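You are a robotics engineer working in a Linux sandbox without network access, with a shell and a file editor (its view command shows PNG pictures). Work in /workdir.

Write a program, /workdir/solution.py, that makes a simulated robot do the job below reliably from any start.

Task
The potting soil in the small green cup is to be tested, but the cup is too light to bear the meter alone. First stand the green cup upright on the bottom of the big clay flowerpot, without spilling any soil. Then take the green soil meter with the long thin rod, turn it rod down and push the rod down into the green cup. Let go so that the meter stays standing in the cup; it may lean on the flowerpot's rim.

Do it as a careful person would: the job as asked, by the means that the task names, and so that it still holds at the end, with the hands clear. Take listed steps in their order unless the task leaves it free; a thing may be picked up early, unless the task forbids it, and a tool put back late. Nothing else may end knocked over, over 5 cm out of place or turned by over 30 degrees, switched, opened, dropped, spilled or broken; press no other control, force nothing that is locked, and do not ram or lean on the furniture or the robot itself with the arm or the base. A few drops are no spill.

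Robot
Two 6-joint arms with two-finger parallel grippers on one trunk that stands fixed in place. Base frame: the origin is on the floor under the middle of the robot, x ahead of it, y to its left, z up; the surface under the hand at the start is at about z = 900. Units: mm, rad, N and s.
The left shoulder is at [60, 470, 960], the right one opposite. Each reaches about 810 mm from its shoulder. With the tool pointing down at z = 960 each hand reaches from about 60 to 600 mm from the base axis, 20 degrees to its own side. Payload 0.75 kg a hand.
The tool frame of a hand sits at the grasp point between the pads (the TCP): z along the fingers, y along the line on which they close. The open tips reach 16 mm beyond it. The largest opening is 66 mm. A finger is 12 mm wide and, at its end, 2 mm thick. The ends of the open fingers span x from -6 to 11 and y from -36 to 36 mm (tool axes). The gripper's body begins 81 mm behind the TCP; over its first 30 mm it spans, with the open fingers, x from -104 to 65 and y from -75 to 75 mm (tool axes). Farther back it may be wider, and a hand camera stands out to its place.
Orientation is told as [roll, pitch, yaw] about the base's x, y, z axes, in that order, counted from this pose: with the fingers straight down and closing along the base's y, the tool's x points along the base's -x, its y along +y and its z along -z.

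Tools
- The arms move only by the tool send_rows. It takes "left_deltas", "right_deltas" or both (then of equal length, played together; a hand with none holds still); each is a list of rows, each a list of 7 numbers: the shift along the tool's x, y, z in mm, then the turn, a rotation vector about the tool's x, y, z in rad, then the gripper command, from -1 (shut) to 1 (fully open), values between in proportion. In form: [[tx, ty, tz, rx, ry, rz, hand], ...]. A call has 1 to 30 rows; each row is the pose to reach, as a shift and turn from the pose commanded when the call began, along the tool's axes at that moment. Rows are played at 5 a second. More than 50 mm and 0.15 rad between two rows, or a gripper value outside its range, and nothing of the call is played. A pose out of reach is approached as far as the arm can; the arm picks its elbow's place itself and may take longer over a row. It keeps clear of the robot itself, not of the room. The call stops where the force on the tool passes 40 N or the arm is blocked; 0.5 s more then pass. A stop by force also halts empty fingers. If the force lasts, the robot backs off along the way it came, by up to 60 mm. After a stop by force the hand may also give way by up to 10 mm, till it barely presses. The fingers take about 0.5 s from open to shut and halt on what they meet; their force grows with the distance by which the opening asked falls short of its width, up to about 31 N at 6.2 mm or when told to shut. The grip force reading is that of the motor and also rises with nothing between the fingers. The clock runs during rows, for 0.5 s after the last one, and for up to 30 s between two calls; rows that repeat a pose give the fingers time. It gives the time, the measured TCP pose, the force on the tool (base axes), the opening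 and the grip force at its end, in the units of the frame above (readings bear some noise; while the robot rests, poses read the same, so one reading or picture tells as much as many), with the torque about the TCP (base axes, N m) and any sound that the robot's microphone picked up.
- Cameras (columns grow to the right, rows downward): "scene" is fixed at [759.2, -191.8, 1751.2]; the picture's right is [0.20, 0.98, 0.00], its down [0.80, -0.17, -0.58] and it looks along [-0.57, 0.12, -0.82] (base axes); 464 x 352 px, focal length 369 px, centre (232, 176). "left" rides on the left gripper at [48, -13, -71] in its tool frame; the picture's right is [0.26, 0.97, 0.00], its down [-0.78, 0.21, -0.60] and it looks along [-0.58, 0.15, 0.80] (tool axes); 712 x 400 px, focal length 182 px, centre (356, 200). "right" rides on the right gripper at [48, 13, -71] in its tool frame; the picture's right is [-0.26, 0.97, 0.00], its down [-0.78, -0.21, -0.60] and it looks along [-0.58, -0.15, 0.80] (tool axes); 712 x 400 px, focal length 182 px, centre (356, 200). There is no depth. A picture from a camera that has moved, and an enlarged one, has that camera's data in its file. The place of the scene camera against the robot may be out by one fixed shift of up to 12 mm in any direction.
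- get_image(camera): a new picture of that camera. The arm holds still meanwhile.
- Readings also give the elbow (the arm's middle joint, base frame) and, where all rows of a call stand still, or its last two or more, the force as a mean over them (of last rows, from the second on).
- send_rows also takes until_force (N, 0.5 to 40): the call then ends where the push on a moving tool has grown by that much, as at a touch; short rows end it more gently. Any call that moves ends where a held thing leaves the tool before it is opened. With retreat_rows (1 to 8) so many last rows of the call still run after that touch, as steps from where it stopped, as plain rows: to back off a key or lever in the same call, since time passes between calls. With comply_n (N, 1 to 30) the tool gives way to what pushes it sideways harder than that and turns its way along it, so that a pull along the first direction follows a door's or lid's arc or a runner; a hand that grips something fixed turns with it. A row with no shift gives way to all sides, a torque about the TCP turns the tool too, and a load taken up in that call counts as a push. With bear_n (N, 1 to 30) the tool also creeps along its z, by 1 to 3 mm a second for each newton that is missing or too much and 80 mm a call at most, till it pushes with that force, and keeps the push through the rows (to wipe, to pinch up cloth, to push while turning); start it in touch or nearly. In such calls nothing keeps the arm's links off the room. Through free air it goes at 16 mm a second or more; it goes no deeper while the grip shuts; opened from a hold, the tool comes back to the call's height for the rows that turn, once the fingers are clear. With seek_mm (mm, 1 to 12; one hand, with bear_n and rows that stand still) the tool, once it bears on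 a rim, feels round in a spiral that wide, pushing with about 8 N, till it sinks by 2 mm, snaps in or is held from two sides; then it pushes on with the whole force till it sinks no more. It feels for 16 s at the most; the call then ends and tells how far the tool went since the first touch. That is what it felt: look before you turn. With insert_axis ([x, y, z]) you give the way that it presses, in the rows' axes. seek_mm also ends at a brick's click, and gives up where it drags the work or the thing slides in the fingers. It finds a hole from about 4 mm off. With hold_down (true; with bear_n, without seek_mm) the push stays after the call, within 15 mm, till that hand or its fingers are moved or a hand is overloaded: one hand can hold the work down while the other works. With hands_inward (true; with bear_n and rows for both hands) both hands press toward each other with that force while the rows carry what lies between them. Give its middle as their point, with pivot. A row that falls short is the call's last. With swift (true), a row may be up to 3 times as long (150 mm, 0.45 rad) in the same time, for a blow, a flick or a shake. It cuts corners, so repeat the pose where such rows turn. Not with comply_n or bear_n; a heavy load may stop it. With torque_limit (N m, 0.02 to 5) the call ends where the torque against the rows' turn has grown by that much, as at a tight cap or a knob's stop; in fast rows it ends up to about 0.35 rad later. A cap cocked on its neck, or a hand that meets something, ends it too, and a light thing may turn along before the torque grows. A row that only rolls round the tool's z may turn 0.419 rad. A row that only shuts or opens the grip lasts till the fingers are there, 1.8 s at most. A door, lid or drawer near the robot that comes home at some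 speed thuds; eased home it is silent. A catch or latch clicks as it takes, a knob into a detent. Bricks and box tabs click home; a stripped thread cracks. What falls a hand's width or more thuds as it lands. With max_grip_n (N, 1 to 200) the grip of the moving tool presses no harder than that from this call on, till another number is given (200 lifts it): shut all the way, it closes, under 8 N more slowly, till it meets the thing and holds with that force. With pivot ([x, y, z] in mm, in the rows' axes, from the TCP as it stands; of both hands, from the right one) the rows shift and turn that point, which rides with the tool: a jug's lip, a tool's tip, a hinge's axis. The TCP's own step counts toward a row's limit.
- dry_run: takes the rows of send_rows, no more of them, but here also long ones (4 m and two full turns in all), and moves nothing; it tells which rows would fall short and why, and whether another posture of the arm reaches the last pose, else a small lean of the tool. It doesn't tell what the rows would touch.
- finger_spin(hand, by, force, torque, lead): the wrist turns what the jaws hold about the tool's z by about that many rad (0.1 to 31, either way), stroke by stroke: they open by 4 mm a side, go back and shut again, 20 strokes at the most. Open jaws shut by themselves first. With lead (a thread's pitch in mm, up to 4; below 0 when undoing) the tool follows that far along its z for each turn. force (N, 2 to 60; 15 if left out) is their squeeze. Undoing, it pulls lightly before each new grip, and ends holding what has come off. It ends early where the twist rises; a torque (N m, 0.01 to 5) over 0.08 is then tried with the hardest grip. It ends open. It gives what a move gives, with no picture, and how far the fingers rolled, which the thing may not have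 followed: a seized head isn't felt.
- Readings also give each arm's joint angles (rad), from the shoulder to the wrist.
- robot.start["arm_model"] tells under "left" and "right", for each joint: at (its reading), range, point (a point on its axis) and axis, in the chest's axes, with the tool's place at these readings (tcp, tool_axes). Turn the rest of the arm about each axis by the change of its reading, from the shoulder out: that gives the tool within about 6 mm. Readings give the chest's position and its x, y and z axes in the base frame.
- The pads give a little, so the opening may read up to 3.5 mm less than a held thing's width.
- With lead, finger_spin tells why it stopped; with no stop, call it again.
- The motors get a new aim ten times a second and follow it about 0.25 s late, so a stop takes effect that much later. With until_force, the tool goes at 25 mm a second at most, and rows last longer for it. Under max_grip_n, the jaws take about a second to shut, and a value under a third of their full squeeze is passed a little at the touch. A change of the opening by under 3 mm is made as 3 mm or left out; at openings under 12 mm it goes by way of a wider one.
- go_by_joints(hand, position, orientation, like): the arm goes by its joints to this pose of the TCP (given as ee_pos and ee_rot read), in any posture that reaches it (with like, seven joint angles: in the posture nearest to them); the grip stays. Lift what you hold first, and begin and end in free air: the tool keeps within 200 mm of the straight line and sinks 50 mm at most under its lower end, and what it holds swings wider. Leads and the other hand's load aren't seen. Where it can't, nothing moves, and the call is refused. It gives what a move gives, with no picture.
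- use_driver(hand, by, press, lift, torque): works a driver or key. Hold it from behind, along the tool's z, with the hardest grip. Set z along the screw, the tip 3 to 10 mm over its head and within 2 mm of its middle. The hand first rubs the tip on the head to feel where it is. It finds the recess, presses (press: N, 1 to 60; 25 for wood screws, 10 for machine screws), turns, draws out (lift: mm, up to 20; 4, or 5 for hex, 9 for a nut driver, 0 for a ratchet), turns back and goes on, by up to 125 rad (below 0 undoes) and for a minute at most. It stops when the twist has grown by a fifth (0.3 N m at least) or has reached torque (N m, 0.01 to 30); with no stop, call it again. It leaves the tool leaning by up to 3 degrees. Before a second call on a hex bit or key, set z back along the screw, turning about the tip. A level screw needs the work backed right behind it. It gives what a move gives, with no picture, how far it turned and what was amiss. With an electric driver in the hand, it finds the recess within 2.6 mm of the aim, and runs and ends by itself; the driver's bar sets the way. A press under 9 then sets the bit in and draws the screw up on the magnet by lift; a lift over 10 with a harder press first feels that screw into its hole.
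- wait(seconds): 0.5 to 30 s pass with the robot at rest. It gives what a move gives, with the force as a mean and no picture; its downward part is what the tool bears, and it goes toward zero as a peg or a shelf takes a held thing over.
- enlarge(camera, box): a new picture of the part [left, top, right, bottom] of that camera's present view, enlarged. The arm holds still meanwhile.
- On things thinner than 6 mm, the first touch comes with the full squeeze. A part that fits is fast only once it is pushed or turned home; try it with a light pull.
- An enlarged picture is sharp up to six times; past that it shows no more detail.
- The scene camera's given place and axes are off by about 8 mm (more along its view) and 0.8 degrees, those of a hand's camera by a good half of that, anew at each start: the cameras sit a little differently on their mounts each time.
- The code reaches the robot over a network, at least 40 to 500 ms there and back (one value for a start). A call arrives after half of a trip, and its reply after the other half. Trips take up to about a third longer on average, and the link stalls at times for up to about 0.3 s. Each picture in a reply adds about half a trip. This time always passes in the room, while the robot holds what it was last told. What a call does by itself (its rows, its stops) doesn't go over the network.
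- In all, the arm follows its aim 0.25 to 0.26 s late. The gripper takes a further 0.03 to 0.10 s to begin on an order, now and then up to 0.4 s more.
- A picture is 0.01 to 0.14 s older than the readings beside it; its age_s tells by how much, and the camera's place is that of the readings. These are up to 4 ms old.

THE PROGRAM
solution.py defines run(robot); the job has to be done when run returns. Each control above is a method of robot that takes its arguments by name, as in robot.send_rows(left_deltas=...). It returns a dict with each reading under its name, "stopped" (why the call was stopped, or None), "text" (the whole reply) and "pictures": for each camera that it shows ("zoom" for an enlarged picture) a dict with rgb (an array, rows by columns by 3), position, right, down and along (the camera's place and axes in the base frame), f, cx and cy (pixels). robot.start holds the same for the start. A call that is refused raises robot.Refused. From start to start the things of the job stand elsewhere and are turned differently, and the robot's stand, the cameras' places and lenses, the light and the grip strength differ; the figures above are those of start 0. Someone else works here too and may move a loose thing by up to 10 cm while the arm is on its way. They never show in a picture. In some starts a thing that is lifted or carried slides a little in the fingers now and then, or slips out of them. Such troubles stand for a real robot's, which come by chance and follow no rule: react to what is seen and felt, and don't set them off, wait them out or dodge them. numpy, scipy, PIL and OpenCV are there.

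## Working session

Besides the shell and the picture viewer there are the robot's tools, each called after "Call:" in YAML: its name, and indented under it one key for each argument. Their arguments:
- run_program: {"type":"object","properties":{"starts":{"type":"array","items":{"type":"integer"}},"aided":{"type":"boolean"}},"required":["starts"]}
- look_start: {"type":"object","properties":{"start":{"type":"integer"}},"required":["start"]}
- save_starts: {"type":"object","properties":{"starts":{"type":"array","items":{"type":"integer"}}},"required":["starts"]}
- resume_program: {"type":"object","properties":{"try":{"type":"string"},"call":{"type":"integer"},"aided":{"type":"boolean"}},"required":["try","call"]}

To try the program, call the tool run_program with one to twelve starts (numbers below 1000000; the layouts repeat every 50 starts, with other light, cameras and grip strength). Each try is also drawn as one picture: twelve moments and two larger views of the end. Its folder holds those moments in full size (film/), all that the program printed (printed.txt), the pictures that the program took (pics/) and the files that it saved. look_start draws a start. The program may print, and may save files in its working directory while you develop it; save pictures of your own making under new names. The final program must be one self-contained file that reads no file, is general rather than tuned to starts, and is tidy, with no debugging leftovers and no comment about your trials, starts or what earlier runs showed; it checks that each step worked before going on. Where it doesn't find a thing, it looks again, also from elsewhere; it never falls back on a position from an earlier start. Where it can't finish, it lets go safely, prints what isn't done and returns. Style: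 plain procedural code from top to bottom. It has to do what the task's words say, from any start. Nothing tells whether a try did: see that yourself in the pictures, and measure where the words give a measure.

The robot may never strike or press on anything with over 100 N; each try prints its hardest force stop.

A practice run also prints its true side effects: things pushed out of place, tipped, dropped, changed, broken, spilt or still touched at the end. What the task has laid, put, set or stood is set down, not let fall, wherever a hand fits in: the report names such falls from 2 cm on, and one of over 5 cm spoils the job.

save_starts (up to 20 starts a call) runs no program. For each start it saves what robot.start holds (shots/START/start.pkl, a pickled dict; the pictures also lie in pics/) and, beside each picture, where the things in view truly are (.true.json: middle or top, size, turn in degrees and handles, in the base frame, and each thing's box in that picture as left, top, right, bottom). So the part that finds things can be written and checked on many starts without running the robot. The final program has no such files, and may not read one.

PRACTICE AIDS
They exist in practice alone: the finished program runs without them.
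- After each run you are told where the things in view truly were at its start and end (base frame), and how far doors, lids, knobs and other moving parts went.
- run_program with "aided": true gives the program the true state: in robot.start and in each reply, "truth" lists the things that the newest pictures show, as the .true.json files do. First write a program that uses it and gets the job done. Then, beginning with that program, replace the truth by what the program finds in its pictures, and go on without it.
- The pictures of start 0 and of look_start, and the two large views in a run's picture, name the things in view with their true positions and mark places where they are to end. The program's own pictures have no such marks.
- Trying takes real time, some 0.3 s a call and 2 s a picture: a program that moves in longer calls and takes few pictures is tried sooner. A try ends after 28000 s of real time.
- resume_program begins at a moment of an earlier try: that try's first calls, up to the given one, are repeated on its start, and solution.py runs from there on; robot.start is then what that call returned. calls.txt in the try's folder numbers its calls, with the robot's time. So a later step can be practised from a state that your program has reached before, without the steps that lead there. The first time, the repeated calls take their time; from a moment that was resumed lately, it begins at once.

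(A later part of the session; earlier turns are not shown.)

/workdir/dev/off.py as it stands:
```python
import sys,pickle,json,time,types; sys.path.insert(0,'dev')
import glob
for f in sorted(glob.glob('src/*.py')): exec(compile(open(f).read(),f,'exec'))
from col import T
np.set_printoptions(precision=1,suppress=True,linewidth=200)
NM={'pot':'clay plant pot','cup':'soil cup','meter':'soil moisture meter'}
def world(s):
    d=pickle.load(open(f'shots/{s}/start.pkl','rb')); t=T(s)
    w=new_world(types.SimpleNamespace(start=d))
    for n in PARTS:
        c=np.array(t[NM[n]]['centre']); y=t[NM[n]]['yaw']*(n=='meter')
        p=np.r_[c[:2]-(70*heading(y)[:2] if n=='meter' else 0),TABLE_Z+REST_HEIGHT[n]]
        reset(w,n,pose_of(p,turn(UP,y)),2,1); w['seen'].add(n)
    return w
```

```bash
cd /workdir && cat src/c_move.py src/d_plan.py
```

```text
# ---------------------------------------------------------------- looking

def hand_view(w, hand):
    return make_view(w, hand, w["robot"].get_image(camera=hand)["pictures"][hand])


def scene_view(w, around=None, radius=170):
    """The whole picture of the scene camera, or an enlarged part around a point."""
    if around is not None:
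        whole = w["robot"].start["pictures"]["scene"]
        size = np.array(whole["rgb"].shape[1::-1])
        point = carry(inverse(w["poses"]["scene"]), around)
        half = size * min(0.5, radius * whole["f"] / max(point[2], 100) / size[1])
        middle = np.clip(whole["f"] * point[:2] / max(point[2], 100) + (whole["cx"], whole["cy"]), half, size - half)
        if half[0] < 0.45 * size[0]:
            box = [int(round(v)) for v in (*(middle - half), *(middle + half))]
            return make_view(w, "scene", w["robot"].enlarge(camera="scene", box=box)["pictures"]["zoom"])
    return make_view(w, "scene", w["robot"].get_image(camera="scene")["pictures"]["scene"])


# ---------------------------------------------------------------- the arms

LINK_TO_TOOL = np.array([[0.0, 0, 1], [0, 1, 0], [-1, 0, 0]])


def arm_of(w, hand):
    """The shoulder's place and the lengths of upper arm, forearm and hand."""
    if hand + " arm" not in w:
        start = w["robot"].start
        model = start["arm_model"][hand]
        chain = np.array([model["point"][1], model["point"][3], model["point"][5], model["tcp"]])
        w[hand + " arm"] = (chain[0] + start["chest position"], *np.linalg.norm(np.diff(chain, axis=0), axis=1))
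    return w[hand + " arm"]


def joints_of(w, hand, pose):
    """Elbow-up joint angles in degrees: swing, upper arm's rise, elbow's bend and the wrist's roll, bend, roll.
    Also how many mm the arm is short of being stretched out."""
    shoulder, upper, fore, tool = arm_of(w, hand)
    wrist = pose[:3, 3] - tool * pose[:3, 2] - shoulder
    span = np.linalg.norm(wrist)
    bend = np.arccos(np.clip((span ** 2 - upper ** 2 - fore ** 2) / (2 * upper * fore), -1, 1))
    rise = np.arcsin(wrist[2] / span) + np.arctan2(fore * np.sin(bend), upper + fore * np.cos(bend))
    swing = bearing(wrist)
    m = (turn(UP, swing) @ turn((0, 1, 0), np.degrees(bend - rise))).T @ pose[:3, :3] @ LINK_TO_TOOL.T
    wrist_angles = np.arctan2(m[1, 0], -m[2, 0]), np.arccos(np.clip(m[0, 0], -1, 1)), np.arctan2(m[0, 1], m[0, 2])
    return np.r_[swing, np.degrees([rise, bend, *wrist_angles])], upper + fore - span


def pose_at(w, hand, joints):
    shoulder, upper, fore, tool = arm_of(w, hand)
    along, across = (1, 0, 0), (0, 1, 0)
    upper_axes = turn(UP, joints[0]) @ turn(across, -joints[1])
    fore_axes = upper_axes @ turn(across, joints[2])
    axes = fore_axes @ turn(along, joints[3]) @ turn(across, joints[4]) @ turn(along, joints[5])
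    return pose_of(shoulder + upper * upper_axes[:, 0] + fore * fore_axes[:, 0] + tool * axes[:, 0],
                   axes @ LINK_TO_TOOL)


def as_read(w, hand, pose):
    """What the readings will be when the hand truly has this pose."""
    error = w["poses"][hand]
    return pose_of(pose[:3, 3] - error[:3, 3], error[:3, :3].T @ pose[:3, :3])


def as_true(w, hand, read):
    error = w["poses"][hand]
    return pose_of(read[:3, 3] + error[:3, 3], error[:3, :3] @ read[:3, :3])


def slack(w, hand, pose):
    """How far the pose is from the nearest limit of the arm, in mm or degrees; below 0 it is out of reach."""
    (swing, rise, bend, roll, wrist, twist), stretch = joints_of(w, hand, as_read(w, hand, pose))
    return min(stretch - 4, 100 - abs(swing), rise - 11, 140 - bend, 172 - abs(roll), wrist - 12, 123 - wrist,
               172 - abs(twist))


def play(w, hand, waypoints, speed=100, **options):
    """Move through true poses, starting and ending gently. Returns why the move was stopped, or None."""
    path = [w["read"][hand]] + [as_read(w, hand, pose) for pose in waypoints]
    legs = [difference(a, b) for a, b in zip(path, path[1:])]
    rows_needed = [max(np.linalg.norm(leg[:3]) * 5 / speed, np.linalg.norm(leg[3:]) / min(0.1, speed / 900), 1e-6)
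                   for leg in legs]
    marks = np.r_[0, np.cumsum(rows_needed)]
    count = int(np.ceil(marks[-1])) + (2 if marks[-1] > 2 else 0)
    pace = np.minimum(3, np.minimum(np.arange(1, count + 1), np.arange(count, 0, -1)))
    targets = []
    for mark in marks[-1] * np.cumsum(pace) / pace.sum():
        k = min(np.searchsorted(marks, mark, side="right") - 1, len(legs) - 1)
        targets.append(nudged(path[k], legs[k] * (mark - marks[k]) / rows_needed[k]))
    origin, grip = path[0], 2 * w["opening"][hand] / FULL_OPENING - 1
    for chunk in np.array_split(np.array(targets), 1 + (count - 1) // 30):
        rows = [[*difference(np.eye(4), inverse(origin) @ target).tolist(), grip] for target in chunk]
        stopped = take_readings(w, w["robot"].send_rows(**{hand + "_deltas": rows}, **options))["stopped"]
        if stopped:
            return stopped
        origin = chunk[-1]
    return None


def settle(w, hand, pose):
    """The soft joints come to rest off their aim: correct a few times. Returns the distance that is left."""
    for _ in range(3):
        mm, degrees = apart(hand_pose(w, hand), pose)
        if mm < 2.5 and degrees < 2.5 or mm > 25 or play(w, hand, [pose]):
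            break
    return apart(hand_pose(w, hand), pose)[0]


def set_fingers(w, hand, opening):
    w["opening"][hand] = opening
    rows = [[0, 0, 0, 0, 0, 0, 2 * opening / FULL_OPENING - 1]] * 3
    take_readings(w, w["robot"].send_rows(**{hand + "_deltas": rows}))
    return w["readings"][hand + "_grip_width"]


# ---------------------------------------------------------------- planning

def standing(w):
    return [name for name in PARTS if name in w["seen"] and not w["holder"].get(name)]


def hand_and_load(w, hand):
    """Points on the hand and on what it holds, in the hand's frame."""
    load = [carry(w["poses"][name], SURFACE[name]) for name in SURFACE if w["holder"].get(name) == hand]
    return np.vstack([hand_points(w["opening"][hand]), *load])


def room(w, points, names):
    """Each point's distance from the nearest of the named things; below 0 within a wall."""
    gaps = [np.full(len(points), 200.0)]
    for name in names:
        local = carry(inverse(w["poses"][name]), points)
        if name == "meter":
            gaps.append(np.linalg.norm(np.maximum(abs(local) - HOUSING, 0), axis=1))
            gaps.append(np.linalg.norm(local - np.clip(local, 0, (ROD_TIP, 0, 0)), axis=1) - 2)
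        else:
            inside, outside = WALLS[name]
            radius, z, height = np.hypot(local[:, 0], local[:, 1]), local[:, 2], outside[0][-1]
            sideways = np.maximum(np.interp(z, *inside) - radius, radius - np.interp(z, *outside))
            gaps.append(np.where(z > height, np.hypot(np.maximum(sideways, 0), z - height), sideways))
    return np.min(gaps, 0)


def headroom(w, points):
    """How high points are above the worktop, with each thing on it taken as a steep hill."""
    gaps = [points[..., 2] - TABLE_Z - 30, points[..., 0] - FREE_X[0], FREE_X[1] - points[..., 0]]
    for name in standing(w):
        hull = carry(w["poses"][name], np.vstack(PARTS[name]))
        middle = hull[:, :2].mean(0)
        beyond = np.linalg.norm(points[..., :2] - middle, axis=-1) - np.linalg.norm(hull[:, :2] - middle, axis=1).max()
        gaps.append(points[..., 2] - hull[:, 2].max() + 3 * np.maximum(beyond, 0))
    return np.min(gaps, 0)


def route(w, hand, goal):
    """Poses through free air to the goal: a line in joint angles, bowed so that it keeps clear. None if blocked."""
    body, with_cup = hand_and_load(w, hand)[::2], w["holder"].get("cup") == hand
    first, last = (joints_of(w, hand, as_read(w, hand, pose))[0] for pose in (hand_pose(w, hand), goal))
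    t = np.linspace(0, 1, 17)[:, None]

    def poses(bow):
        line = first + t * (last - first) + 6 * t * (1 - t) * ((1 - t) * bow[:6] + t * bow[6:])
        return [as_true(w, hand, pose_at(w, hand, joints)) for joints in line]

    def margins(bow):
        path = poses(bow)
        tilts = [angle_between(pose[:3, :3] @ w["poses"]["cup"][:3, 2], UP) * with_cup for pose in path]
        return np.c_[headroom(w, np.array([carry(pose, body) for pose in path])).min(1),
                     [3 * slack(w, hand, pose) for pose in path], 3 * (45 - np.array(tilts))]

    bow = least_squares(lambda b: np.r_[np.maximum(0, [35, 15, 20] - margins(b)[1:-1]).ravel(), 0.4 * b],
                        np.zeros(12), x_scale=10.0, ftol=0.01, max_nfev=25).x
    left = margins(bow)
    return poses(bow)[1:] if (left.min(0) > np.minimum(np.minimum(left[0], left[-1]) - 8, [10, 0, 0])).all() else None


def eased(w, hand, foot, grip, body, walls, firmness):
    """A held thing's pose near foot and as high that keeps off the walls and in reach, and the margin that is left.
    The hand's pose (grip) and the points (body) are given in its frame. Firmness holds against shifts and turns."""
    def pose(p):
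        return nudged(foot, np.r_[p[:2], 0, np.radians(p[2:])])

    def margins(p):
        return room(w, carry(pose(p), body), walls), slack(w, hand, pose(p) @ grip)

    def faults(p):
        gaps, reach = margins(p)
        return np.r_[6 * np.exp(-gaps / 6), 3 * max(0, 4 - reach), 0.15 * max(0, 25 - reach), np.multiply(firmness, p)]

    best = least_squares(faults, np.zeros(5), bounds=(-12, 12), x_scale=3.0, ftol=1e-3, max_nfev=25).x
    gaps, reach = margins(best)
    return pose(best), min(gaps.min(), 2 * reach + 4)


def way_up(w, hand, foot, grip, body, walls):
    """Poses of a held thing from foot to above the pot, each eased off the walls, and the least margin on the way."""
    way, least = [foot], np.inf
    while way[-1][2, 3] < TABLE_Z + POT_HEIGHT + 20:
        step = (10 + 0.05 * (way[-1][2, 3] - foot[2, 3])) / max(way[-1][2, 2], 0.5)
        pose, margin = eased(w, hand, shifted(way[-1], step * way[-1][:3, 2]), grip, body, walls, (.3, .3, .4, .4, .4))
        way, least = way + [pose], min(least, margin)
    return way, least


def cup_grasp(hand, azimuth):
    """The hand's pose in the cup's frame when it pinches the wall at this azimuth, its camera over the opening."""
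    outward = heading(azimuth)
    closing = outward if hand == "left" else -outward
    axes = turn(np.cross(UP, outward), 3) @ np.c_[np.cross(UP, closing), closing, -UP]
    return pose_of(outward * (CUP_RIM - 1.5) + UP * (CUP_HEIGHT - 7) - 4 * axes[:, 0], axes)


def meter_grasp(pitch, roll=0, along=0, flip=0):
    """The hand's pose in the meter's frame when it takes the housing by its sides, its camera looking at the tip."""
    axes = turn((1, 0, 0), roll) @ turn(UP, flip) @ turn((0, 1, 0), -pitch) @ TOOL_DOWN
    lowest = (np.vstack(both(FINGER_END, 52)) @ axes[2]).min()
    pads = axes @ PADS
    return pose_of((along - pads[0], -pads[1], 3 - HOUSING[2] - lowest), axes)


def cup_plan(w, hand, grip):
    """The hand's way from the cup's place on the pot's floor up to a height of the cup's foot, and its margin."""
    grip = pose_of(axes=turn(UP, -bearing(grip[:3, 3]))) @ grip
    body = np.vstack([carry(grip, hand_points(CUP_RELEASE)), SURFACE["cup"] * [0.92, 0.92, 1]])
    floor = w["poses"]["pot"][:3, 3] + POT_FLOOR * UP
    # With reach to spare, the hand goes in where it leaves the cup near the other arm, which brings the meter.
    own, other = arm_of(w, hand)[0] - floor, arm_of(w, OTHER_HAND[hand])[0] - floor
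    spare = np.clip((570 - np.linalg.norm(own)) / 90, 0, 0.8)
    side = bearing((1 - spare) * unit(own) - spare * unit(other))
    foot = pose_of(floor - 5 * heading(side), turn(UP, side))
    foot, margin = eased(w, hand, foot, grip, body, ["pot"], (.5, .5, 4, 4, .2))
    way, least = way_up(w, hand, foot, grip, body, ["pot"])
    return [pose @ grip for pose in way], min(margin, least)


def leaning(tip, toward, lean):
    """The frame of the rod's tip when the meter stands there, faces that way and leans that way."""
    return pose_of(tip, turn(UP, toward) @ turn((0, 1, 0), lean))


def withdrawn(pose, toward):
    return shifted(pose, 90 * heading(toward) + 50 * UP)


def cup_offset(w, toward):
    return (w["poses"]["cup"][:3, 3] - w["poses"]["pot"][:3, 3]) @ heading(toward)


def meter_facing(w, hand, grip):
    """The way that the meter should face and lean: one that suits the arm, and best where the cup is near the rim."""
    grip = inverse(TIP_FRAME) @ grip
    tip, points = carry(w["poses"]["cup"], (0, 0, CUP_FLOOR)), hand_points(FULL_OPENING)

    def worth(toward):
        leant = leaning(tip, toward, 22) @ grip
        poses = [leaning(tip, toward, 8) @ grip, leant, withdrawn(leant, toward)]
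        margin = min(*[slack(w, hand, pose) for pose in poses], headroom(w, carry(poses[-1], points)).min())
        return min(margin, 18 + 0.1 * margin) + 0.8 * cup_offset(w, toward)

    return max(range(0, 360, 8), key=worth)


def tip_place(w, toward):
    """Where the rod's tip goes: so far back that the leaning rod passes the cup's rim and the pot bears the meter."""
    return carry(w["poses"]["cup"], (0, 0, CUP_FLOOR)) + np.clip(1.2 * cup_offset(w, toward) - 5, -8, 4) * heading(toward)


def meter_plan(w, hand, grip, toward):
    """The hand's way from the meter's place in the cup up to a height of the rod's tip, and its margin."""
    grip = inverse(TIP_FRAME) @ grip
    body = np.vstack([carry(grip, hand_points(FULL_OPENING)), carry(inverse(TIP_FRAME), SURFACE["meter"])])
    foot = leaning(tip_place(w, toward), toward, 10)
    foot, margin = eased(w, hand, foot, grip, body, ["pot", "cup"], (2, 2, .6, .6, .3))
    way, least = way_up(w, hand, foot, grip, body, ["pot", "cup"])
    return [pose @ grip for pose in way], min(margin, least)


def entry_plan(w, hand, name, grip, toward=None):
    if name == "cup":
        return cup_plan(w, hand, grip)
    return meter_plan(w, hand, grip, meter_facing(w, hand, grip) if toward is None else toward)


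def grasp_margin(w, hand, pose, opening, others):
    """What is left of reach and room when the hand goes to a grasp along its fingers."""
    poses = [pose, backed(pose, 45), shifted(pose, 35 * UP)]
    points = np.vstack([carry(p, hand_points(opening)[::2]) for p in poses])
    return min(*[slack(w, hand, p) for p in poses], room(w, points, others).min() - 3, FREE_X[1] - points[:, 0].max(),
               3 * (points[:, 2].min() - TABLE_Z + 6))


def grasps(hand, name, final):
    """Grasps in the thing's frame, each with a price. Only final ones serve to put the meter in the cup."""
    if name == "cup":
        return [(cup_grasp(hand, azimuth), 0) for azimuth in range(0, 360, 15)]
    return [(meter_grasp(pitch, roll, along, flip), 0.2 * abs(pitch - 25 * final) + 0.6 * abs(roll) + 0.2 * abs(along))
            for pitch in ((25, 35, 15, 5) if final else (0, 15, -15, 30, -30)) for roll in (0, 6, -6, 12, -12)
            for along in (0, -15, 15) for flip in ((0,) if final else (0, 180))]


def best_grasp(w, hand, name, pose, final):
    """The best grasp of the thing at this pose, or None if there is none with room and reach."""
    others = [other for other in standing(w) if other != name]
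    best, best_worth = None, -np.inf
    for grasp, price in grasps(hand, name, final):
        margin = grasp_margin(w, hand, pose @ grasp, PICK_OPENING[name], others)
        worth = min(margin, 12 + 0.1 * margin) - price
        if margin > 1 and worth > best_worth:
            best, best_worth = grasp, worth
    return best


def usual_grasp(w, hand, name, pose):
    if name == "cup":
        return cup_grasp(hand, bearing(carry(inverse(pose), arm_of(w, hand)[0])))
    return meter_grasp(25)


def free_spots(w, name):
    """Poses of a thing on parts of the worktop that are seen to be bare, or lie behind the job's own things."""
    view, others = scene_view(w), [other for other in standing(w) if other != name]
    own = drawn(view, [part for each in standing(w) for part in in_view(w, view, each, PARTS[each])])
    bare = (view["pale"] | grown(own, 7)).astype(np.uint8)
    bare = cv2.morphologyEx(bare, cv2.MORPH_CLOSE, np.ones((5, 5), np.uint8))
    under = rings([(25, 0), (55, 0)], 16) if name == "cup" else grid(np.linspace(-55, 190, 12), (-35, 0, 35), [-11])
    spots = [pose_of(place, turn(UP, yaw))
             for place in grid(range(w["edge"] + 57, 480, 25), range(-330, 400, 30), [TABLE_Z + REST_HEIGHT[name]])
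             for yaw in range(0, 360, 30)]
    return [spot for spot in spots
            if carry(spot, under)[:, 0].min() > w["edge"] and share(w, view, bare, carry(spot, under)) > 0.95
            and room(w, carry(spot, SURFACE[name]), others).min() > 20]


def best_spot(w, hand, name, spots, next_hand):
    """The spot where the hand can set down what it holds and from which next_hand can best go on."""
    grip, others = inverse(w["poses"][name]), standing(w)
    here = hand_pose(w, hand)

    def worth(spot):
        now = grasp_margin(w, hand, spot @ grip, PICK_OPENING[name], others)
        if now < 1:
            return -np.inf
        then = grasp_margin(w, next_hand, spot @ usual_grasp(w, next_hand, name, spot), PICK_OPENING[name], others)
        return min(now, then, 14) - 0.01 * sum(apart(here, spot @ grip))

    worths = [worth(spot) for spot in spots]
    return spots[np.argmax(worths)] if max(worths, default=-np.inf) > -np.inf else None
```

```bash
cd /workdir && cat src/e_steps.py; cat dev/dbg.py; cat build.sh; cat dev/t7.py
```

```text
# ---------------------------------------------------------------- getting about

def travel(w, hand, goal):
    path = route(w, hand, goal)
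    return path is not None and not play(w, hand, path, 150)


def way_out(w, hand):
    """Poses that bring the hand and its load up to the height of the pot's rim, keeping off what stands around."""
    here = hand_pose(w, hand)
    points = carry(here, hand_and_load(w, hand))
    foot = pose_of(points[points[:, 2].argmin()])
    grip = inverse(foot) @ here
    return [pose @ grip for pose in way_up(w, hand, foot, grip, carry(inverse(foot), points), standing(w))[0][1:]]


def rise(w, hand):
    way = way_out(w, hand)
    return not way or not play(w, hand, way, 70)


def park(w, hand):
    home = pose_of(arm_of(w, hand)[0] + (240, 0, 200), TOOL_DOWN)
    return apart(hand_pose(w, hand), home)[0] < 50 or rise(w, hand) and travel(w, hand, home)


def lookouts(w, hand):
    """Poses from which a hand's camera overlooks its side of the worktop."""
    inward = -1 if hand == "left" else 1
    return [pose_of(arm_of(w, hand)[0] + reach * heading(inward * swing) + 200 * UP,
                    turn(UP, inward * swing) @ TOOL_DOWN) for reach, swing in ((300, 35), (420, 60))]


# ---------------------------------------------------------------- finding

def find(w, name):
    """Look for a thing on the worktop: where it last was, then all over with the arms aside, then from the hands."""
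    if name in w["seen"] and locate(w, scene_view(w, w["poses"][name][:3, 3] + 40 * UP, 200), name):
        return True
    idle = [hand for hand in HANDS if hand not in w["holder"].values()]
    for hand in idle if name in w["seen"] else ():
        park(w, hand)
    for y in (-220, 40, 300) if name == "meter" else (170, -100, 400):
        if locate(w, scene_view(w, (400, y, TABLE_Z), 210), name):
            return True
    for hand in idle[::-1] if name == "meter" else idle:
        found = locate(w, hand_view(w, hand), name) or any(
            travel(w, hand, pose) and locate(w, hand_view(w, hand), name) for pose in lookouts(w, hand))
        park(w, hand)
        if found:
            return True
    return False


def first_look(w):
    views = {camera: make_view(w, camera, picture) for camera, picture in w["robot"].start["pictures"].items()}
    calibrated = {hand: calibrate_camera(w, views[hand]) for hand in HANDS}
    for name in ("pot", "cup"):
        locate(w, views["scene"], name)
        for hand in HANDS:
            if calibrated[hand]:
                (track if name in w["seen"] else locate)(w, views[hand], name)
    w["edge"] = max(near_edge(w, views["scene"]), near_edge(w, views["left"]))
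    for hand in HANDS:
        if not calibrated[hand]:
            any(travel(w, hand, pose) and calibrate_camera(w, hand_view(w, hand)) for pose in lookouts(w, hand))
            park(w, hand)


def cup_in_pot(w, view):
    """Whether the picture shows the cup upright on the pot's floor."""
    return try_at(w, view, "cup", pose_of(w["poses"]["pot"][:3, 3] + POT_FLOOR * UP), (6, 6, 1), (0.3, 0.3, 0.1))


# ---------------------------------------------------------------- taking up and setting down

def let_go(w, hand, name, opening):
    pose = thing_pose(w, name)
    set_fingers(w, hand, opening)
    w["holder"][name] = None
    reset(w, name, pose, 3, 2)


def still_held(w, hand, name, view=None):
    """Check the load in a picture. If it is gone, open the hand."""
    if in_fingers(w, view or hand_view(w, hand), name) or in_fingers(w, hand_view(w, hand), name):
        return True
    let_go(w, hand, name, PICK_OPENING[name])
    rest = pose_of((*w["poses"][name][:2, 3], TABLE_Z + REST_HEIGHT[name]), turn(UP, bearing(w["poses"][name][:3, 0])))
    reset(w, name, rest, (3, 3, 0.3), 0.1)
    return False


def hover(w, hand, name, final):
    """Bring the open hand over a thing and return the grasp that it is ready for, or None."""
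    w["opening"][hand] = PICK_OPENING[name]
    for _ in range(3):
        place = w["poses"][name]
        grasp = best_grasp(w, hand, name, place, final)
        if grasp is None:
            return None
        height = next((h for h in (100, 80, 60) if slack(w, hand, backed(place @ grasp, h)) > 5), 45)
        if not travel(w, hand, backed(place @ grasp, height)):
            return None
        view = hand_view(w, hand)
        track(w, view, "pot")
        if not locate(w, view, name):
            return None
        mm, degrees = apart(place, w["poses"][name])
        if mm < 25 and degrees < 10:
            return grasp
    return None


def press_down(w, hand, name, height):
    """Go down until the held thing's lowest point is at this height. Returns how far above it the thing stays."""
    def gap():
        return carry(thing_pose(w, name), SURFACE[name])[:, 2].min() - height

    for _ in range(5):
        before = gap()
        if before < 0.5 or play(w, hand, [shifted(hand_pose(w, hand), -min(before + 1.5, 8) * UP)], 25):
            break
        st(w, hand, f'press {gap():.1f}')
        if before - gap() < 0.7:
            break
    return gap()


def set_down(w, hand, name, spot):
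    """Lower the held thing onto a spot of the worktop right below it, and let go."""
    play(w, hand, [shifted(spot, height * UP) @ inverse(w["poses"][name]) for height in (15, 2)], 40)
    if still_held(w, hand, name) and press_down(w, hand, name, TABLE_Z - 2) < 15:
        let_go(w, hand, name, PICK_OPENING[name])
        reset(w, name, spot, (6, 6, 0.3), (0.1, 0.1, 0.1 + 4 * (name == "meter")))
    rise(w, hand)


def lay_aside(w, hand, name, spots, next_hand):
    """Carry the held thing to a free spot of the worktop and set it down."""
    spot = best_spot(w, hand, name, spots, next_hand)
    if spot is not None and rise(w, hand) and travel(w, hand, shifted(spot, 40 * UP) @ inverse(w["poses"][name])):
        view = hand_view(w, hand)
        track(w, view, "pot")
        if still_held(w, hand, name, view):
            set_down(w, hand, name, spot)


def lift(w, hand, name, place):
    """Lift what was just gripped. If it slides toward the fingertips, put it back in its place."""
    way = way_out(w, hand)
    for first, last in ((0, 4), (4, len(way))):
        play(w, hand, way[first:last], 80 if first else 50)
        st(w, hand, 'lifted')
        if not still_held(w, hand, name):
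            return False
        if grip_depth(name, w["poses"][name]) < FIRM_DEPTH[name]:
            if first:
                play(w, hand, way[first:last][::-1], 80)
            set_down(w, hand, name, place)
            return False
    return True


def pick(w, hand, name, final):
    """Take a thing from the worktop and lift it."""
    park(w, OTHER_HAND[hand])
    grasp = hover(w, hand, name, final)
    if grasp is None:
        return False
    for height in (40, 15, 0):
        place = w["poses"][name]
        if play(w, hand, [backed(place @ grasp, height)], 50):
            return False
        if height and not (locate(w, hand_view(w, hand), name) and apart(place, w["poses"][name])[0] < 10):
            return False
    if settle(w, hand, place @ grasp) > 8:
        return False
    st(w, hand, 'before shut')
    set_fingers(w, hand, 0)
    st(w, hand, 'shut')
    reset(w, name, inverse(hand_pose(w, hand)) @ place, 4, 4)
    w["holder"][name] = hand
    return still_held(w, hand, name) and lift(w, hand, name, place)


def fetch(w, name, leeway):
    """Take a thing in a hand that can put it in the pot, or else lay it where such a hand can take it."""
    place = w["poses"][name]
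    margins = {hand: entry_plan(w, hand, name, usual_grasp(w, hand, name, place))[1] for hand in HANDS}
    enough = min(1, max(margins.values()) - 1) - leeway
    able = [hand for hand in (HANDS if name == "cup" else HANDS[::-1]) if margins[hand] > enough]
    for hand in able:
        if best_grasp(w, hand, name, place, True) is not None:
            pick(w, hand, name, True)
            return
    for hand in able[0], OTHER_HAND[able[0]]:
        if best_grasp(w, hand, name, place, False) is not None:
            spots = free_spots(w, name) if all([park(w, each) for each in HANDS]) else []
            if spots and pick(w, hand, name, False):
                lay_aside(w, hand, name, spots, able[0])
            return


# ---------------------------------------------------------------- the job

def pot_view(w, above=0):
    """The scene camera's enlarged picture of the pot and of so many mm above its rim."""
    return scene_view(w, w["poses"]["pot"][:3, 3] + (POT_HEIGHT - 30 + above / 2) * UP, 115 + above / 3)


def look_into_pot(w, hand, name):
    """Check the load and what it goes into. Returns how far that has moved, or None if something is missing."""
    target = "pot" if name == "cup" else "cup"
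    view, before = hand_view(w, hand), w["poses"][target]
    if not still_held(w, hand, name, view):
        return None
    loosen(w, "pot", (0.7, 0.7, 0), 0)
    views, seen = [view], track(w, view, "pot")
    if name == "meter" or not seen:
        views.append(pot_view(w, thing_pose(w, name)[2, 3] + 60 - TABLE_Z - POT_HEIGHT))
        seen = track(w, views[1], "pot") or seen
    if not (seen or locate(w, view, "pot") or find(w, "pot")):
        return None
    if name == "meter":
        in_fingers(w, views[1], "meter")
        if apart(w["poses"]["cup"], w["poses"]["pot"])[0] > 22 and not any(cup_in_pot(w, v) for v in views):
            return None
    return apart(before, w["poses"][target])[0]


def lower(w, hand, name, stops, toward=None):
    """Bring the load over the pot and down to its place in stages, looking at each."""
    def plan():
        return entry_plan(w, hand, name, inverse(w["poses"][name]), toward)

    for _ in range(3):
        way, margin = plan()
        moved = look_into_pot(w, hand, name) if margin > -8 and travel(w, hand, way[-1]) else None
        if moved is None or moved < 15:
            break
    level = len(way)
    for stop in stops:
        st(w, hand, f'level {level}')
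        if moved is None or moved > 15:
            return False
        way, margin = plan()
        if margin < -8 or play(w, hand, way[stop:level][::-1], 60 if stop else 25):
            return False
        level, moved = stop, look_into_pot(w, hand, name)
    st(w, hand, 'down')
    return moved is not None and moved < 15


def stand_cup(w, hand):
    if not lower(w, hand, "cup", (7, 2, 0)) or press_down(w, hand, "cup", TABLE_Z + POT_FLOOR) > 10:
        return False
    let_go(w, hand, "cup", CUP_RELEASE)
    st(w, hand, 'open')
    rise(w, hand)
    view = hand_view(w, hand)
    return locate(w, view, "pot") and cup_in_pot(w, view)


def tip_in_soil(w):
    tip = carry(inverse(w["poses"]["cup"]) @ thing_pose(w, "meter"), (ROD_TIP, 0, 0))
    return np.hypot(*tip[:2]) < CUP_FOOT + 2 and -8 < tip[2] < 24


def lean_on_rim(w, hand, toward):
    """Tip the meter about the end of its rod until it all but touches the pot's rim."""
    frame = thing_pose(w, "meter") @ TIP_FRAME
    grip, surface = inverse(frame) @ hand_pose(w, hand), carry(inverse(TIP_FRAME), SURFACE["meter"])
    tip, lean = tip_place(w, toward) + UP, 10
    while lean < 35 and room(w, carry(leaning(tip, toward, lean + 1), surface), ["pot"]).min() > 2.5:
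        lean += 1
    dprint('lean', lean, 'tip', frame[:3, 3], 'cup room', room(w, carry(leaning(tip, toward, lean), surface), ["cup"]).min())
    poses = [leaning(tip, toward, a) @ grip for a in np.linspace(10, lean, 4)[1:]]
    if play(w, hand, poses, 40):
        return False
    settle(w, hand, poses[-1])
    st(w, hand, 'leant')
    return True


def meter_in_cup(w, views):
    """Whether the pictures show the meter standing with its rod in the soil."""
    trial = supposing(w)
    allow_turn(trial, "meter", carry(w["poses"]["meter"], (ROD_TIP, 0, 0)), (6, 6, 4), 8)
    for view in views:
        track(trial, view, "pot")
    seen = [track(trial, view, "meter", 30) for view in views]
    if not (any(seen) and tip_in_soil(trial) and angle_between(trial["poses"]["meter"][:3, 0], -UP) < 45):
        return False
    w.update(trial)
    return True


def stand_meter(w, hand):
    toward = meter_facing(w, hand, inverse(w["poses"]["meter"]))
    if not lower(w, hand, "meter", (9, 5, 0), toward):
        return False
    press_down(w, hand, "meter", w["poses"]["cup"][2, 3] + CUP_FLOOR + 2)
    if not tip_in_soil(w) or not lean_on_rim(w, hand, toward) or look_into_pot(w, hand, "meter") is None:
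        return False
    let_go(w, hand, "meter", FULL_OPENING)
    st(w, hand, 'open')
    play(w, hand, [withdrawn(hand_pose(w, hand), toward)], 50)
    w["robot"].wait(seconds=2)
    return meter_in_cup(w, [pot_view(w, 100), hand_view(w, hand)])


def put_in(w, name, leeway):
    """One attempt to bring a thing from the worktop to its place. If it fails, the thing is laid down again."""
    if not find(w, "pot"):
        return False
    if not w["holder"].get(name):
        view = pot_view(w, 60 * (name == "meter"))
        if cup_in_pot(w, view) and (name == "cup" or name in w["seen"] and meter_in_cup(w, [view])):
            return True
        if name == "meter" and apart(w["poses"]["cup"], w["poses"]["pot"])[0] > 22 or not find(w, name):
            return False
        fetch(w, name, leeway)
    hand = w["holder"].get(name)
    for _ in range(2):
        if w["holder"].get(name) and (stand_cup if name == "cup" else stand_meter)(w, hand):
            return True
        if w["holder"].get(name) and still_held(w, hand, name):
            rise(w, hand)
    for each in HANDS:
        rise(w, each)
    if w["holder"].get(name):
        lay_aside(w, hand, name, free_spots(w, name), hand)
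    return False


def run(robot):
    w = new_world(robot)
    first_look(w)
    find(w, "meter")
    for name in ("cup", "meter"):
        if not any(put_in(w, name, leeway) for leeway in (0, 0, 0, 0, 0, 6, 6, 6, 6)):
            print("Not done:", name)
            break
        for hand in HANDS:
            park(w, hand)


# ======== development hooks
import pickle
np.set_printoptions(precision=1,suppress=True,linewidth=200)
LOG=[]
import builtins
_F=open('dbg.txt','w')
def dprint(*a): builtins.print(*a,file=_F,flush=True)
def print(*a): builtins.print(*a); dprint('PRINT',*a)
NM={'pot':'clay plant pot','cup':'soil cup','meter':'soil moisture meter'}
TR={}
class Spy:
    def __init__(s,r): s.r=r; s.start=r.start; s.Refused=r.Refused; s.n=0; s.t=0; s.eat(r.start)
    def eat(s,rep):
        for t in rep.get('truth') or []:
            if 'centre' in t: TR[t['name']]=t
        s.t=rep.get('time',s.t)
    def __getattr__(s,k):
        def f(**kw):
            rep=getattr(s.r,k)(**kw); s.n+=1; s.eat(rep)
            if rep.get('stopped'): dprint(f'   [{s.n}] STOPPED',rep['stopped'])
            for key in rep:
                if 'sound' in key or 'heard' in key or 'short' in key: dprint(f'   [{s.n}]',key,rep[key])
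            return rep
        return f
def snapshot(w): return {k:(dict(v) if isinstance(v,dict) else set(v) if isinstance(v,set) else v) for k,v in w.items() if k!='robot'}
_mv=make_view
def make_view(w,camera,picture):
    v=_mv(w,camera,picture); v['n']=w['robot'].n
    LOG.append(dict(n=w['robot'].n,camera=camera,pic={k:picture[k] for k in('f','cx','cy')},jpg=cv2.imencode('.png',picture['rgb'])[1],before=snapshot(w),truth=dict(TR)))
    return v
def say(w,name):
    p=thing_pose(w,name); t=TR.get(NM[name]); c=carry(p,{'pot':[0,0,70],'cup':[0,0,42.5],'meter':[70,0,0]}[name])
    tilt=angle_between(p[:3,2],UP) if name!='meter' else angle_between(p[:3,0],-UP)
    o=f'{name} {c} tilt {tilt:.1f}'
    if t and 'truth' in w['robot'].start: o+=f" true {t['centre']} t{t.get('tilt')}"
    if name=='meter': o+=f" tip {carry(p,[180,0,0])}"
    if w['holder'].get(name): o+=f" inhand {w['poses'][name][:3,3]} ax {np.degrees(w['poses'][name][:3,0 if name=='meter' else 2])} depth {grip_depth(name,w['poses'][name]):.1f}"
    return o
def hook(fn):
    def f(w,view,name,*a,**k):
        ok=fn(w,view,name,*a,**k); c=view['camera']
        e='' if c=='scene' else f" err {w['poses'][c][:3,3]} {np.degrees(rotation_vector(w['poses'][c][:3,:3]))}"
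        if w['robot'].__class__ is Spy and name in w['seen']:
            dprint(f"   [{view.get('n')}] {c} {fn.__name__} {'ok ' if ok else 'NO '}"+(say(w,name)+e if ok else name))
        if LOG: LOG[-1]['after']=snapshot(w)
        return ok
    return f
HUSH=[0]
def st(w,h,tag): dprint(f"[{w['robot'].n}]",tag,hand_pose(w,h)[:3,3],'F',np.array(w['readings'][h+'_contact_force']),'w',w['readings'][h+'_grip_width'],'q',joints_of(w,h,w['read'][h])[0].round().astype(int))
track=hook(track); in_fingers=hook(in_fingers)
def traced(fn):
    def f(w,*a,**k):
        lab=fn.__name__+' '+' '.join(x for x in a if isinstance(x,str))
        r=fn(w,*a,**k)
        dprint(f"[{w['robot'].n} t{w['robot'].t:.0f}] == {lab} ->",r if isinstance(r,(bool,np.bool_,str,float,type(None))) else f'margin {r[1]:.1f}' if isinstance(r,tuple) else 'yes')
        return r
    return f
for _n in 'find pick fetch set_down lay_aside lift lower stand_cup stand_meter travel rise entry_plan settle relay cup_in_pot meter_in_cup press_down lean_on_rim'.split():
    if _n in globals(): globals()[_n]=traced(globals()[_n])
_run=run
def run(robot):
    try: _run(Spy(robot))
    finally: pickle.dump(LOG,open('log.pkl','wb'))
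#!/bin/bash
cd /workdir; cat src/[a-z]_*.py > solution.py; [ "$1" = final ] || cat dev/dbg.py >> solution.py; python3 -m pyflakes solution.py 2>/dev/null; python3 -c "import ast;ast.parse(open('solution.py').read())"; wc -l solution.py
exec(open('dev/off.py').read())
import ov
L=ov.load(sys.argv[1]); l=[l for l in L if l['n']==int(sys.argv[2])][0]
w=dict(l['after']); h='left'; g=cup_grasp(h,0); way,m=cup_plan(w,h,g); pot=w['poses']['pot'][:3,3]; print(m)
for p in way:
    f=p@inverse(g); print('    ',f[:3,3]-pot,f'tilt {angle_between(f[:3,2],UP):.1f} slack {slack(w,h,p):.1f} room {room(w,carry(p,hand_points(10)),["pot"]).min():.1f} {room(w,carry(f,SURFACE["cup"]),["pot"]).min():.1f}',joints_of(w,h,as_read(w,h,p))[0])
```

```bash
cd /workdir && cat dev/off.py dev/ov.py dev/sum.sh dev/t4.py; ls runs | tail -15; grep -v 'track\|in_fingers' runs/013_start14/dbg.txt | cut -c1-200 | head -150
```

```text
import sys,pickle,json,time,types; sys.path.insert(0,'dev')
import glob
for f in sorted(glob.glob('src/*.py')): exec(compile(open(f).read(),f,'exec'))
from col import T
np.set_printoptions(precision=1,suppress=True,linewidth=200)
NM={'pot':'clay plant pot','cup':'soil cup','meter':'soil moisture meter'}
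def world(s):
    d=pickle.load(open(f'shots/{s}/start.pkl','rb')); t=T(s)
    w=new_world(types.SimpleNamespace(start=d))
    for n in PARTS:
        c=np.array(t[NM[n]]['centre']); y=t[NM[n]]['yaw']*(n=='meter')
        p=np.r_[c[:2]-(70*heading(y)[:2] if n=='meter' else 0),TABLE_Z+REST_HEIGHT[n]]
        reset(w,n,pose_of(p,turn(UP,y)),2,1); w['seen'].add(n)
    return w
import sys,pickle,os; sys.path.insert(0,'dev')
exec(open('src/a_head.py').read()+open('src/b_see.py').read())
from show import mont
def view_of(l):
    pic=dict(l['pic'],rgb=cv2.imdecode(l['jpg'],1)); return make_view(l['before'],l['camera'],pic)
def overlay(l,key='after'):
    v=view_of(l); w=l.get(key,l['before']); im=(255*(v['rgb'][:,:,::-1]/255.)**.7).astype('u1').copy()
    for n,col in(('pot',(255,255,0)),('cup',(0,255,255)),('meter',(255,0,255))):
        if n not in w['seen']: continue
        T=inverse(camera_pose(w,l['camera']))@thing_pose(w,n)
        for p in PARTS[n]+([ROD] if n=='meter' else []):
            q=carry(T,p)
            if q[:,2].min()<5: continue
            cv2.polylines(im,[np.round(cv2.convexHull(np.clip(project(v,q)-.5,-5000,5000).astype('f4'))*16).astype('i4')],True,col,1,cv2.LINE_AA,4)
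    cv2.putText(im,f"{l['n']} {l['camera']}",(5,18),0,.6,(0,0,255),2)
    return im
def load(run):
    import glob
    return pickle.load(open(glob.glob(f'runs/{run}*')[0]+'/log.pkl','rb'))
if __name__=='__main__':
    L=load(sys.argv[1]); print([(l['n'],l['camera'][0]) for l in L])
    ims=[overlay(l) for n in sys.argv[3:] for l in L if str(l['n'])==n or str(l['n'])+l['camera'][0]==n]
    if ims: mont(ims,int(sys.argv[2]),'dev/m.png')
#!/bin/bash
# one line of unusual steps per run
for r in "$@"; do for d in /workdir/runs/${r}_*; do echo "## $(basename $d): $(grep -E '==|STOPPED|PRINT|sound|heard' $d/dbg.txt | grep -vE '(entry_plan|settle|press_down|fetch|cup_in_pot|set_down|meter_in_cup)|(travel|rise|find|lower|lean_on_rim|lift|pick|meter_in_cup).*-> (True|yes)' | sed -E 's/ t[0-9]+\] == / /; s/ -> /:/; s/^ *\[//; s/  */ /g; s/\(the readings.*//; s/; the commanded.*//' | tr '\n' ';' | cut -c1-900)"; echo "   $(grep -E '^lean' $d/dbg.txt | tail -1 | cut -c1-45) $(grep -E 'track ok meter' $d/dbg.txt | tail -1 | sed 's/ err.*//; s/.*track ok meter//') | $(grep -E 'ok cup' $d/dbg.txt | tail -1 | sed 's/ err.*//; s/.*ok cup//')"; done; done
exec(open('dev/off.py').read())
for s in range(40):
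    w=world(s); g=cup_grasp('left',0); way,m=cup_plan(w,'left',g); pot=w['poses']['pot'][:3,3]
    f=way[0]@inverse(g); top=way[-1]@inverse(g); w['poses']['cup']=pose_of(f[:3,3]); gm=meter_grasp(25)
    t=meter_facing(w,'right',gm); wm,mm=meter_plan(w,'right',gm,t)
    print(s,pot[:2].astype(int),int(np.linalg.norm((pot-arm_of(w,'left')[0])[:2])),f'm {m:.1f} off {np.linalg.norm((f[:3,3]-pot)[:2]):.1f}@{bearing(f[:3,3]-pot)%360:.0f} toptilt {angle_between(top[:3,2],UP):.0f} q6 {joints_of(w,"left",way[0])[0][5]:.0f} bend {min(joints_of(w,"left",p)[0][2] for p in way):.0f}| face {t} along {cup_offset(w,t):.1f} m {mm:.0f} slack {min(slack(w,"right",p) for p in wm):.0f}')
012_start22
012_start32
012_start36
012_start7
013_start10
013_start11
013_start12
013_start14
013_start16
013_start17
013_start19
013_start20
013_start24
013_start39
013_start8
[1 t0] == find meter -> True
[2 t0] == find pot -> True
[3 t0] == cup_in_pot  -> False
[4 t0] == find cup -> True
[4 t0] == entry_plan left cup -> margin -3.7
[4 t0] == entry_plan right cup -> margin 3.2
[4 t0] == rise left -> True
[5 t6] == travel left -> True
[5 t6] == rise right -> True
[6 t10] == travel right -> True
[8 t14] == travel left -> True
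[14 t20] == settle left -> 1.074949282913074
[14] before shut [404.6 214.  979.6] F [ 2.1 -2.9  6.4] w 29.9 q [-35  67  79  -4  73 -97]
[15] shut [405.  213.6 978.9] F [ 4.3 -3.8 11.3] w 2.0 q [-35  67  80  -4  73 -97]
[17] lifted [ 403.8  214.9 1008.8] F [-7.4  5.4 -8.7] w 2.0 q [-35  68  74  -4  80 -97]
[19] lifted [ 399.2  217.8 1161.9] F [-15.9  10.9 -16.8] w 2.0 q [-35  68  44  -4 104 -99]
[20 t28] == lift left cup -> True
[20 t28] == pick left cup -> True
[20 t28] == rise left -> True
[21 t35] == travel left -> True
[25] press 3.3 [246.2 140.7 981.3] F [ 4.4 -5.2 17.7] w 2.0 q [ -61   78   94    0   67 -124]
[25 t40] == press_down left cup -> 3.2760197161048836
[27 t44] == rise left -> True
[27 t44] == set_down left cup -> None
[27 t44] == lay_aside left cup right -> None
[27 t44] == fetch cup -> None
[28 t45] == rise left -> True
[28 t45] == rise right -> True
[29 t45] == find pot -> True
[30 t45] == cup_in_pot  -> False
[31 t45] == rise left -> True
[32 t50] == travel left -> True
[35 t50] == find cup -> True
[35 t50] == entry_plan left cup -> margin -3.7
[35 t50] == entry_plan right cup -> margin 3.2
[37 t55] == travel left -> True
[43 t62] == settle left -> 0.12188136164526307
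[43] before shut [262.  154.4 980.2] F [ 0.9 -2.7  7.5] w 30.2 q [-56  78  93  -4  69 -87]
[44] shut [262.  154.3 979.4] F [-0.4  0.1  5.9] w 2.3 q [-56  78  93  -4  69 -87]
[46] lifted [ 261.3  157.3 1004.5] F [ -0.5   0.9 -10. ] w 2.0 q [-56  78  88  -4  76 -87]
[48] lifted [ 255.2  165.9 1165.2] F [ -7.3  11.6 -14.9] w 2.3 q [-56  82  62  -4 100 -89]
[49 t70] == lift left cup -> True
[49 t70] == pick left cup -> True
[49 t70] == rise left -> True
[50 t74] == travel left -> True
[54] press 4.2 [255.  149.2 981.3] F [ 2.3 -4.9 21.5] w 2.3 q [-58  80  96  -4  65 -91]
[54 t79] == press_down left cup -> 4.215922688359683
[56 t83] == rise left -> True
[56 t83] == set_down left cup -> None
[56 t83] == lay_aside left cup right -> None
[56 t83] == fetch cup -> None
[57 t84] == rise left -> True
[57 t84] == rise right -> True
[58 t84] == find pot -> True
[59 t84] == cup_in_pot  -> False
[60 t84] == rise left -> True
[61 t89] == travel left -> True
[62 t89] == find cup -> True
[62 t89] == entry_plan left cup -> margin -3.7
[62 t89] == entry_plan right cup -> margin 3.2
[64 t94] == travel left -> True
[70 t100] == settle left -> 0.7141933850836768
[70] before shut [258.6 154.  980.4] F [ 0.9 -2.1  6.3] w 30.2 q [-57  78  93  -4  69 -87]
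[71] shut [258.7 154.1 979.8] F [ 0.  -1.1  6.3] w 2.3 q [-57  78  93  -4  69 -88]
[73] lifted [ 257.1  156.2 1005.3] F [ -0.5   1.7 -10.4] w 2.0 q [-56  78  88  -4  76 -88]
[75] lifted [ 252.   165.1 1168. ] F [ -8.1  12.1 -15.6] w 2.0 q [-57  81  60  -4 101 -90]
[76 t108] == lift left cup -> True
[76 t108] == pick left cup -> True
[76 t108] == rise left -> True
[77 t114] == travel left -> True
[81] press 1.5 [264.9 154.6 979.8] F [ 5.1 -5.  15.6] w 2.0 q [-55  78  93  -5  67 -82]
[82] press 1.4 [265.3 154.4 979.6] F [ 5.  -4.1 19.9] w 2.3 q [-55  78  94  -4  67 -82]
[82 t119] == press_down left cup -> 1.3601328261760273
[84 t124] == rise left -> True
[84 t124] == set_down left cup -> None
[84 t124] == lay_aside left cup right -> None
[84 t124] == fetch cup -> None
[85 t125] == rise left -> True
[85 t125] == rise right -> True
[86 t125] == find pot -> True
[87 t125] == cup_in_pot  -> False
[88 t125] == rise left -> True
[89 t130] == travel left -> True
[93 t130] == find cup -> True
[93 t130] == entry_plan left cup -> margin 3.2
[93 t130] == entry_plan right cup -> margin 3.1
[94 t135] == travel left -> True
[100 t141] == settle left -> 1.1594112627427218
[100] before shut [263.4 154.  980.2] F [ 1.  -2.3  6.5] w 30.2 q [-56  78  93  -4  69 -88]
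[101] shut [263.7 154.  979.3] F [-4.   5.6  1. ] w 2.0 q [-56  78  93  -4  69 -88]
[103] lifted [ 261.6  157.6 1005.6] F [ 1.8 -1.5 -8.3] w 2.0 q [-56  78  88  -4  76 -88]
[105] lifted [ 255.5  167.6 1167.2] F [ -7.6  12.  -15.8] w 2.0 q [-56  82  61  -3 101 -90]
[106 t150] == lift left cup -> True
[106 t150] == pick left cup -> True
[106 t150] == fetch cup -> None
[106 t150] == entry_plan left cup -> margin 4.1
[107 t152] == travel left -> True
[108] level 13 [ 322.7   53.  1138.7] F [-10.   17.4 -13.6] w 1.7 q [-57  57  33  -3  99 -82]
[108 t152] == entry_plan left cup -> margin 4.1
[110] level 7 [ 333.2   38.2 1068.9] F [-14.4  23.4 -14.2] w 2.0 q [-57  49  33  -2  99 -81]
[110 t156] == entry_plan left cup -> margin 4.1
[112] level 2 [ 339.2   32.4 1013.4] F [-3.1  5.  -0.1] w 1.7 q [-57  43  33  -2  99 -81]
[112 t158] == entry_plan left cup -> margin 4.1
[114] down [341.3  32.6 986.2] F [ 3.8 -4.6 11.6] w 2.0 q [-57  48  48  -3  85 -80]
[114 t162] == lower left cup -> True
[114 t162] == press_down left cup -> -1.5142678506744005
[115] open [343.   31.1 985.3] F [ 5.1 -6.9  7.1] w 10.4 q [-57  48  48  -3  84 -80]
[116 t166] == rise left -> True
[117 t166] == cup_in_pot  -> True
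[117 t166] == stand_cup left -> True
[118 t168] == rise left -> True
[119 t172] == travel left -> True
[120 t172] == find pot -> True
[121 t172] == cup_in_pot  -> True
[121 t172] == meter_in_cup  -> False
[122 t172] == find meter -> True
[122 t172] == entry_plan left meter -> margin 21.9
[122 t172] == entry_plan right meter -> margin 18.0
[124 t183] == travel right -> True
[127 t186] == pick right meter -> False
[127 t186] == fetch meter -> None
[127 t186] == rise left -> True
[128 t190] == rise right -> True
[129 t190] == find pot -> True
[130 t190] == cup_in_pot  -> True
[130 t190] == meter_in_cup  -> False
[131 t190] == find meter -> True
[131 t190] == entry_plan left meter -> margin 21.9
[131 t190] == entry_plan right meter -> margin 18.0
[132 t194] == travel right -> True
[138 t199] == settle right -> 1.6118075374132506
[138] before shut [ 422.5 -255.5  923. ] F [19.5 11.1  1.3] w 66.1 q [  30   44   58    1  102 -168]
[139] shut [ 421.5 -255.8  922.7] F [6.7 3.7 0.1] w 44.1 q [  30   44   58    1  102 -168]
[141] lifted [ 416.9 -256.5  962.2] F [ 3.1  1.3 -7.8] w 44.1 q [  31   47   55   -1  108 -159]
[143] lifted [ 385.9 -263.1 1112.8] F [ 2.8  0.4 -7.2] w 44.1 q [  31   66   52    2  112 -157]
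[144 t207] == lift right meter -> True
[144 t207] == pick right meter -> True
[144 t207] == fetch meter -> None
[144 t207] == entry_plan right meter -> margin 18.0
[146 t220] == travel right -> True
[148] level 13 [ 356.1  -59.1 1243.8] F [11.9  7.5  3.6] w 44.1 q [ 34  72  62  68  67 109]
[148 t220] == entry_plan right meter -> margin 18.0
[151] level 9 [ 359.3  -52.3 1199.5] F [14.8  7.3  5. ] w 44.1 q [35 73 72 72 61 99]
[151 t223] == entry_plan right meter -> margin 18.0
[154] level 5 [ 354.1  -47.9 1151.3] F [5.5 3.3 4.7] w 43.8 q [36 73 82 78 56 87]
[154 t226] == entry_plan right meter -> margin 18.0
[157] down [ 355.5  -38.8 1092.3] F [2.4 1.5 4.9] w 43.8 q [37 69 88 86 54 74]
[157 t231] == lower right meter -> True
[158] press -1.4 [ 354.7  -39.6 1086.2] F [-0.3  1.5  6. ] w 43.8 q [37 69 89 87 54 73]
[158 t233] == press_down right meter -> -1.4324055845361272
```

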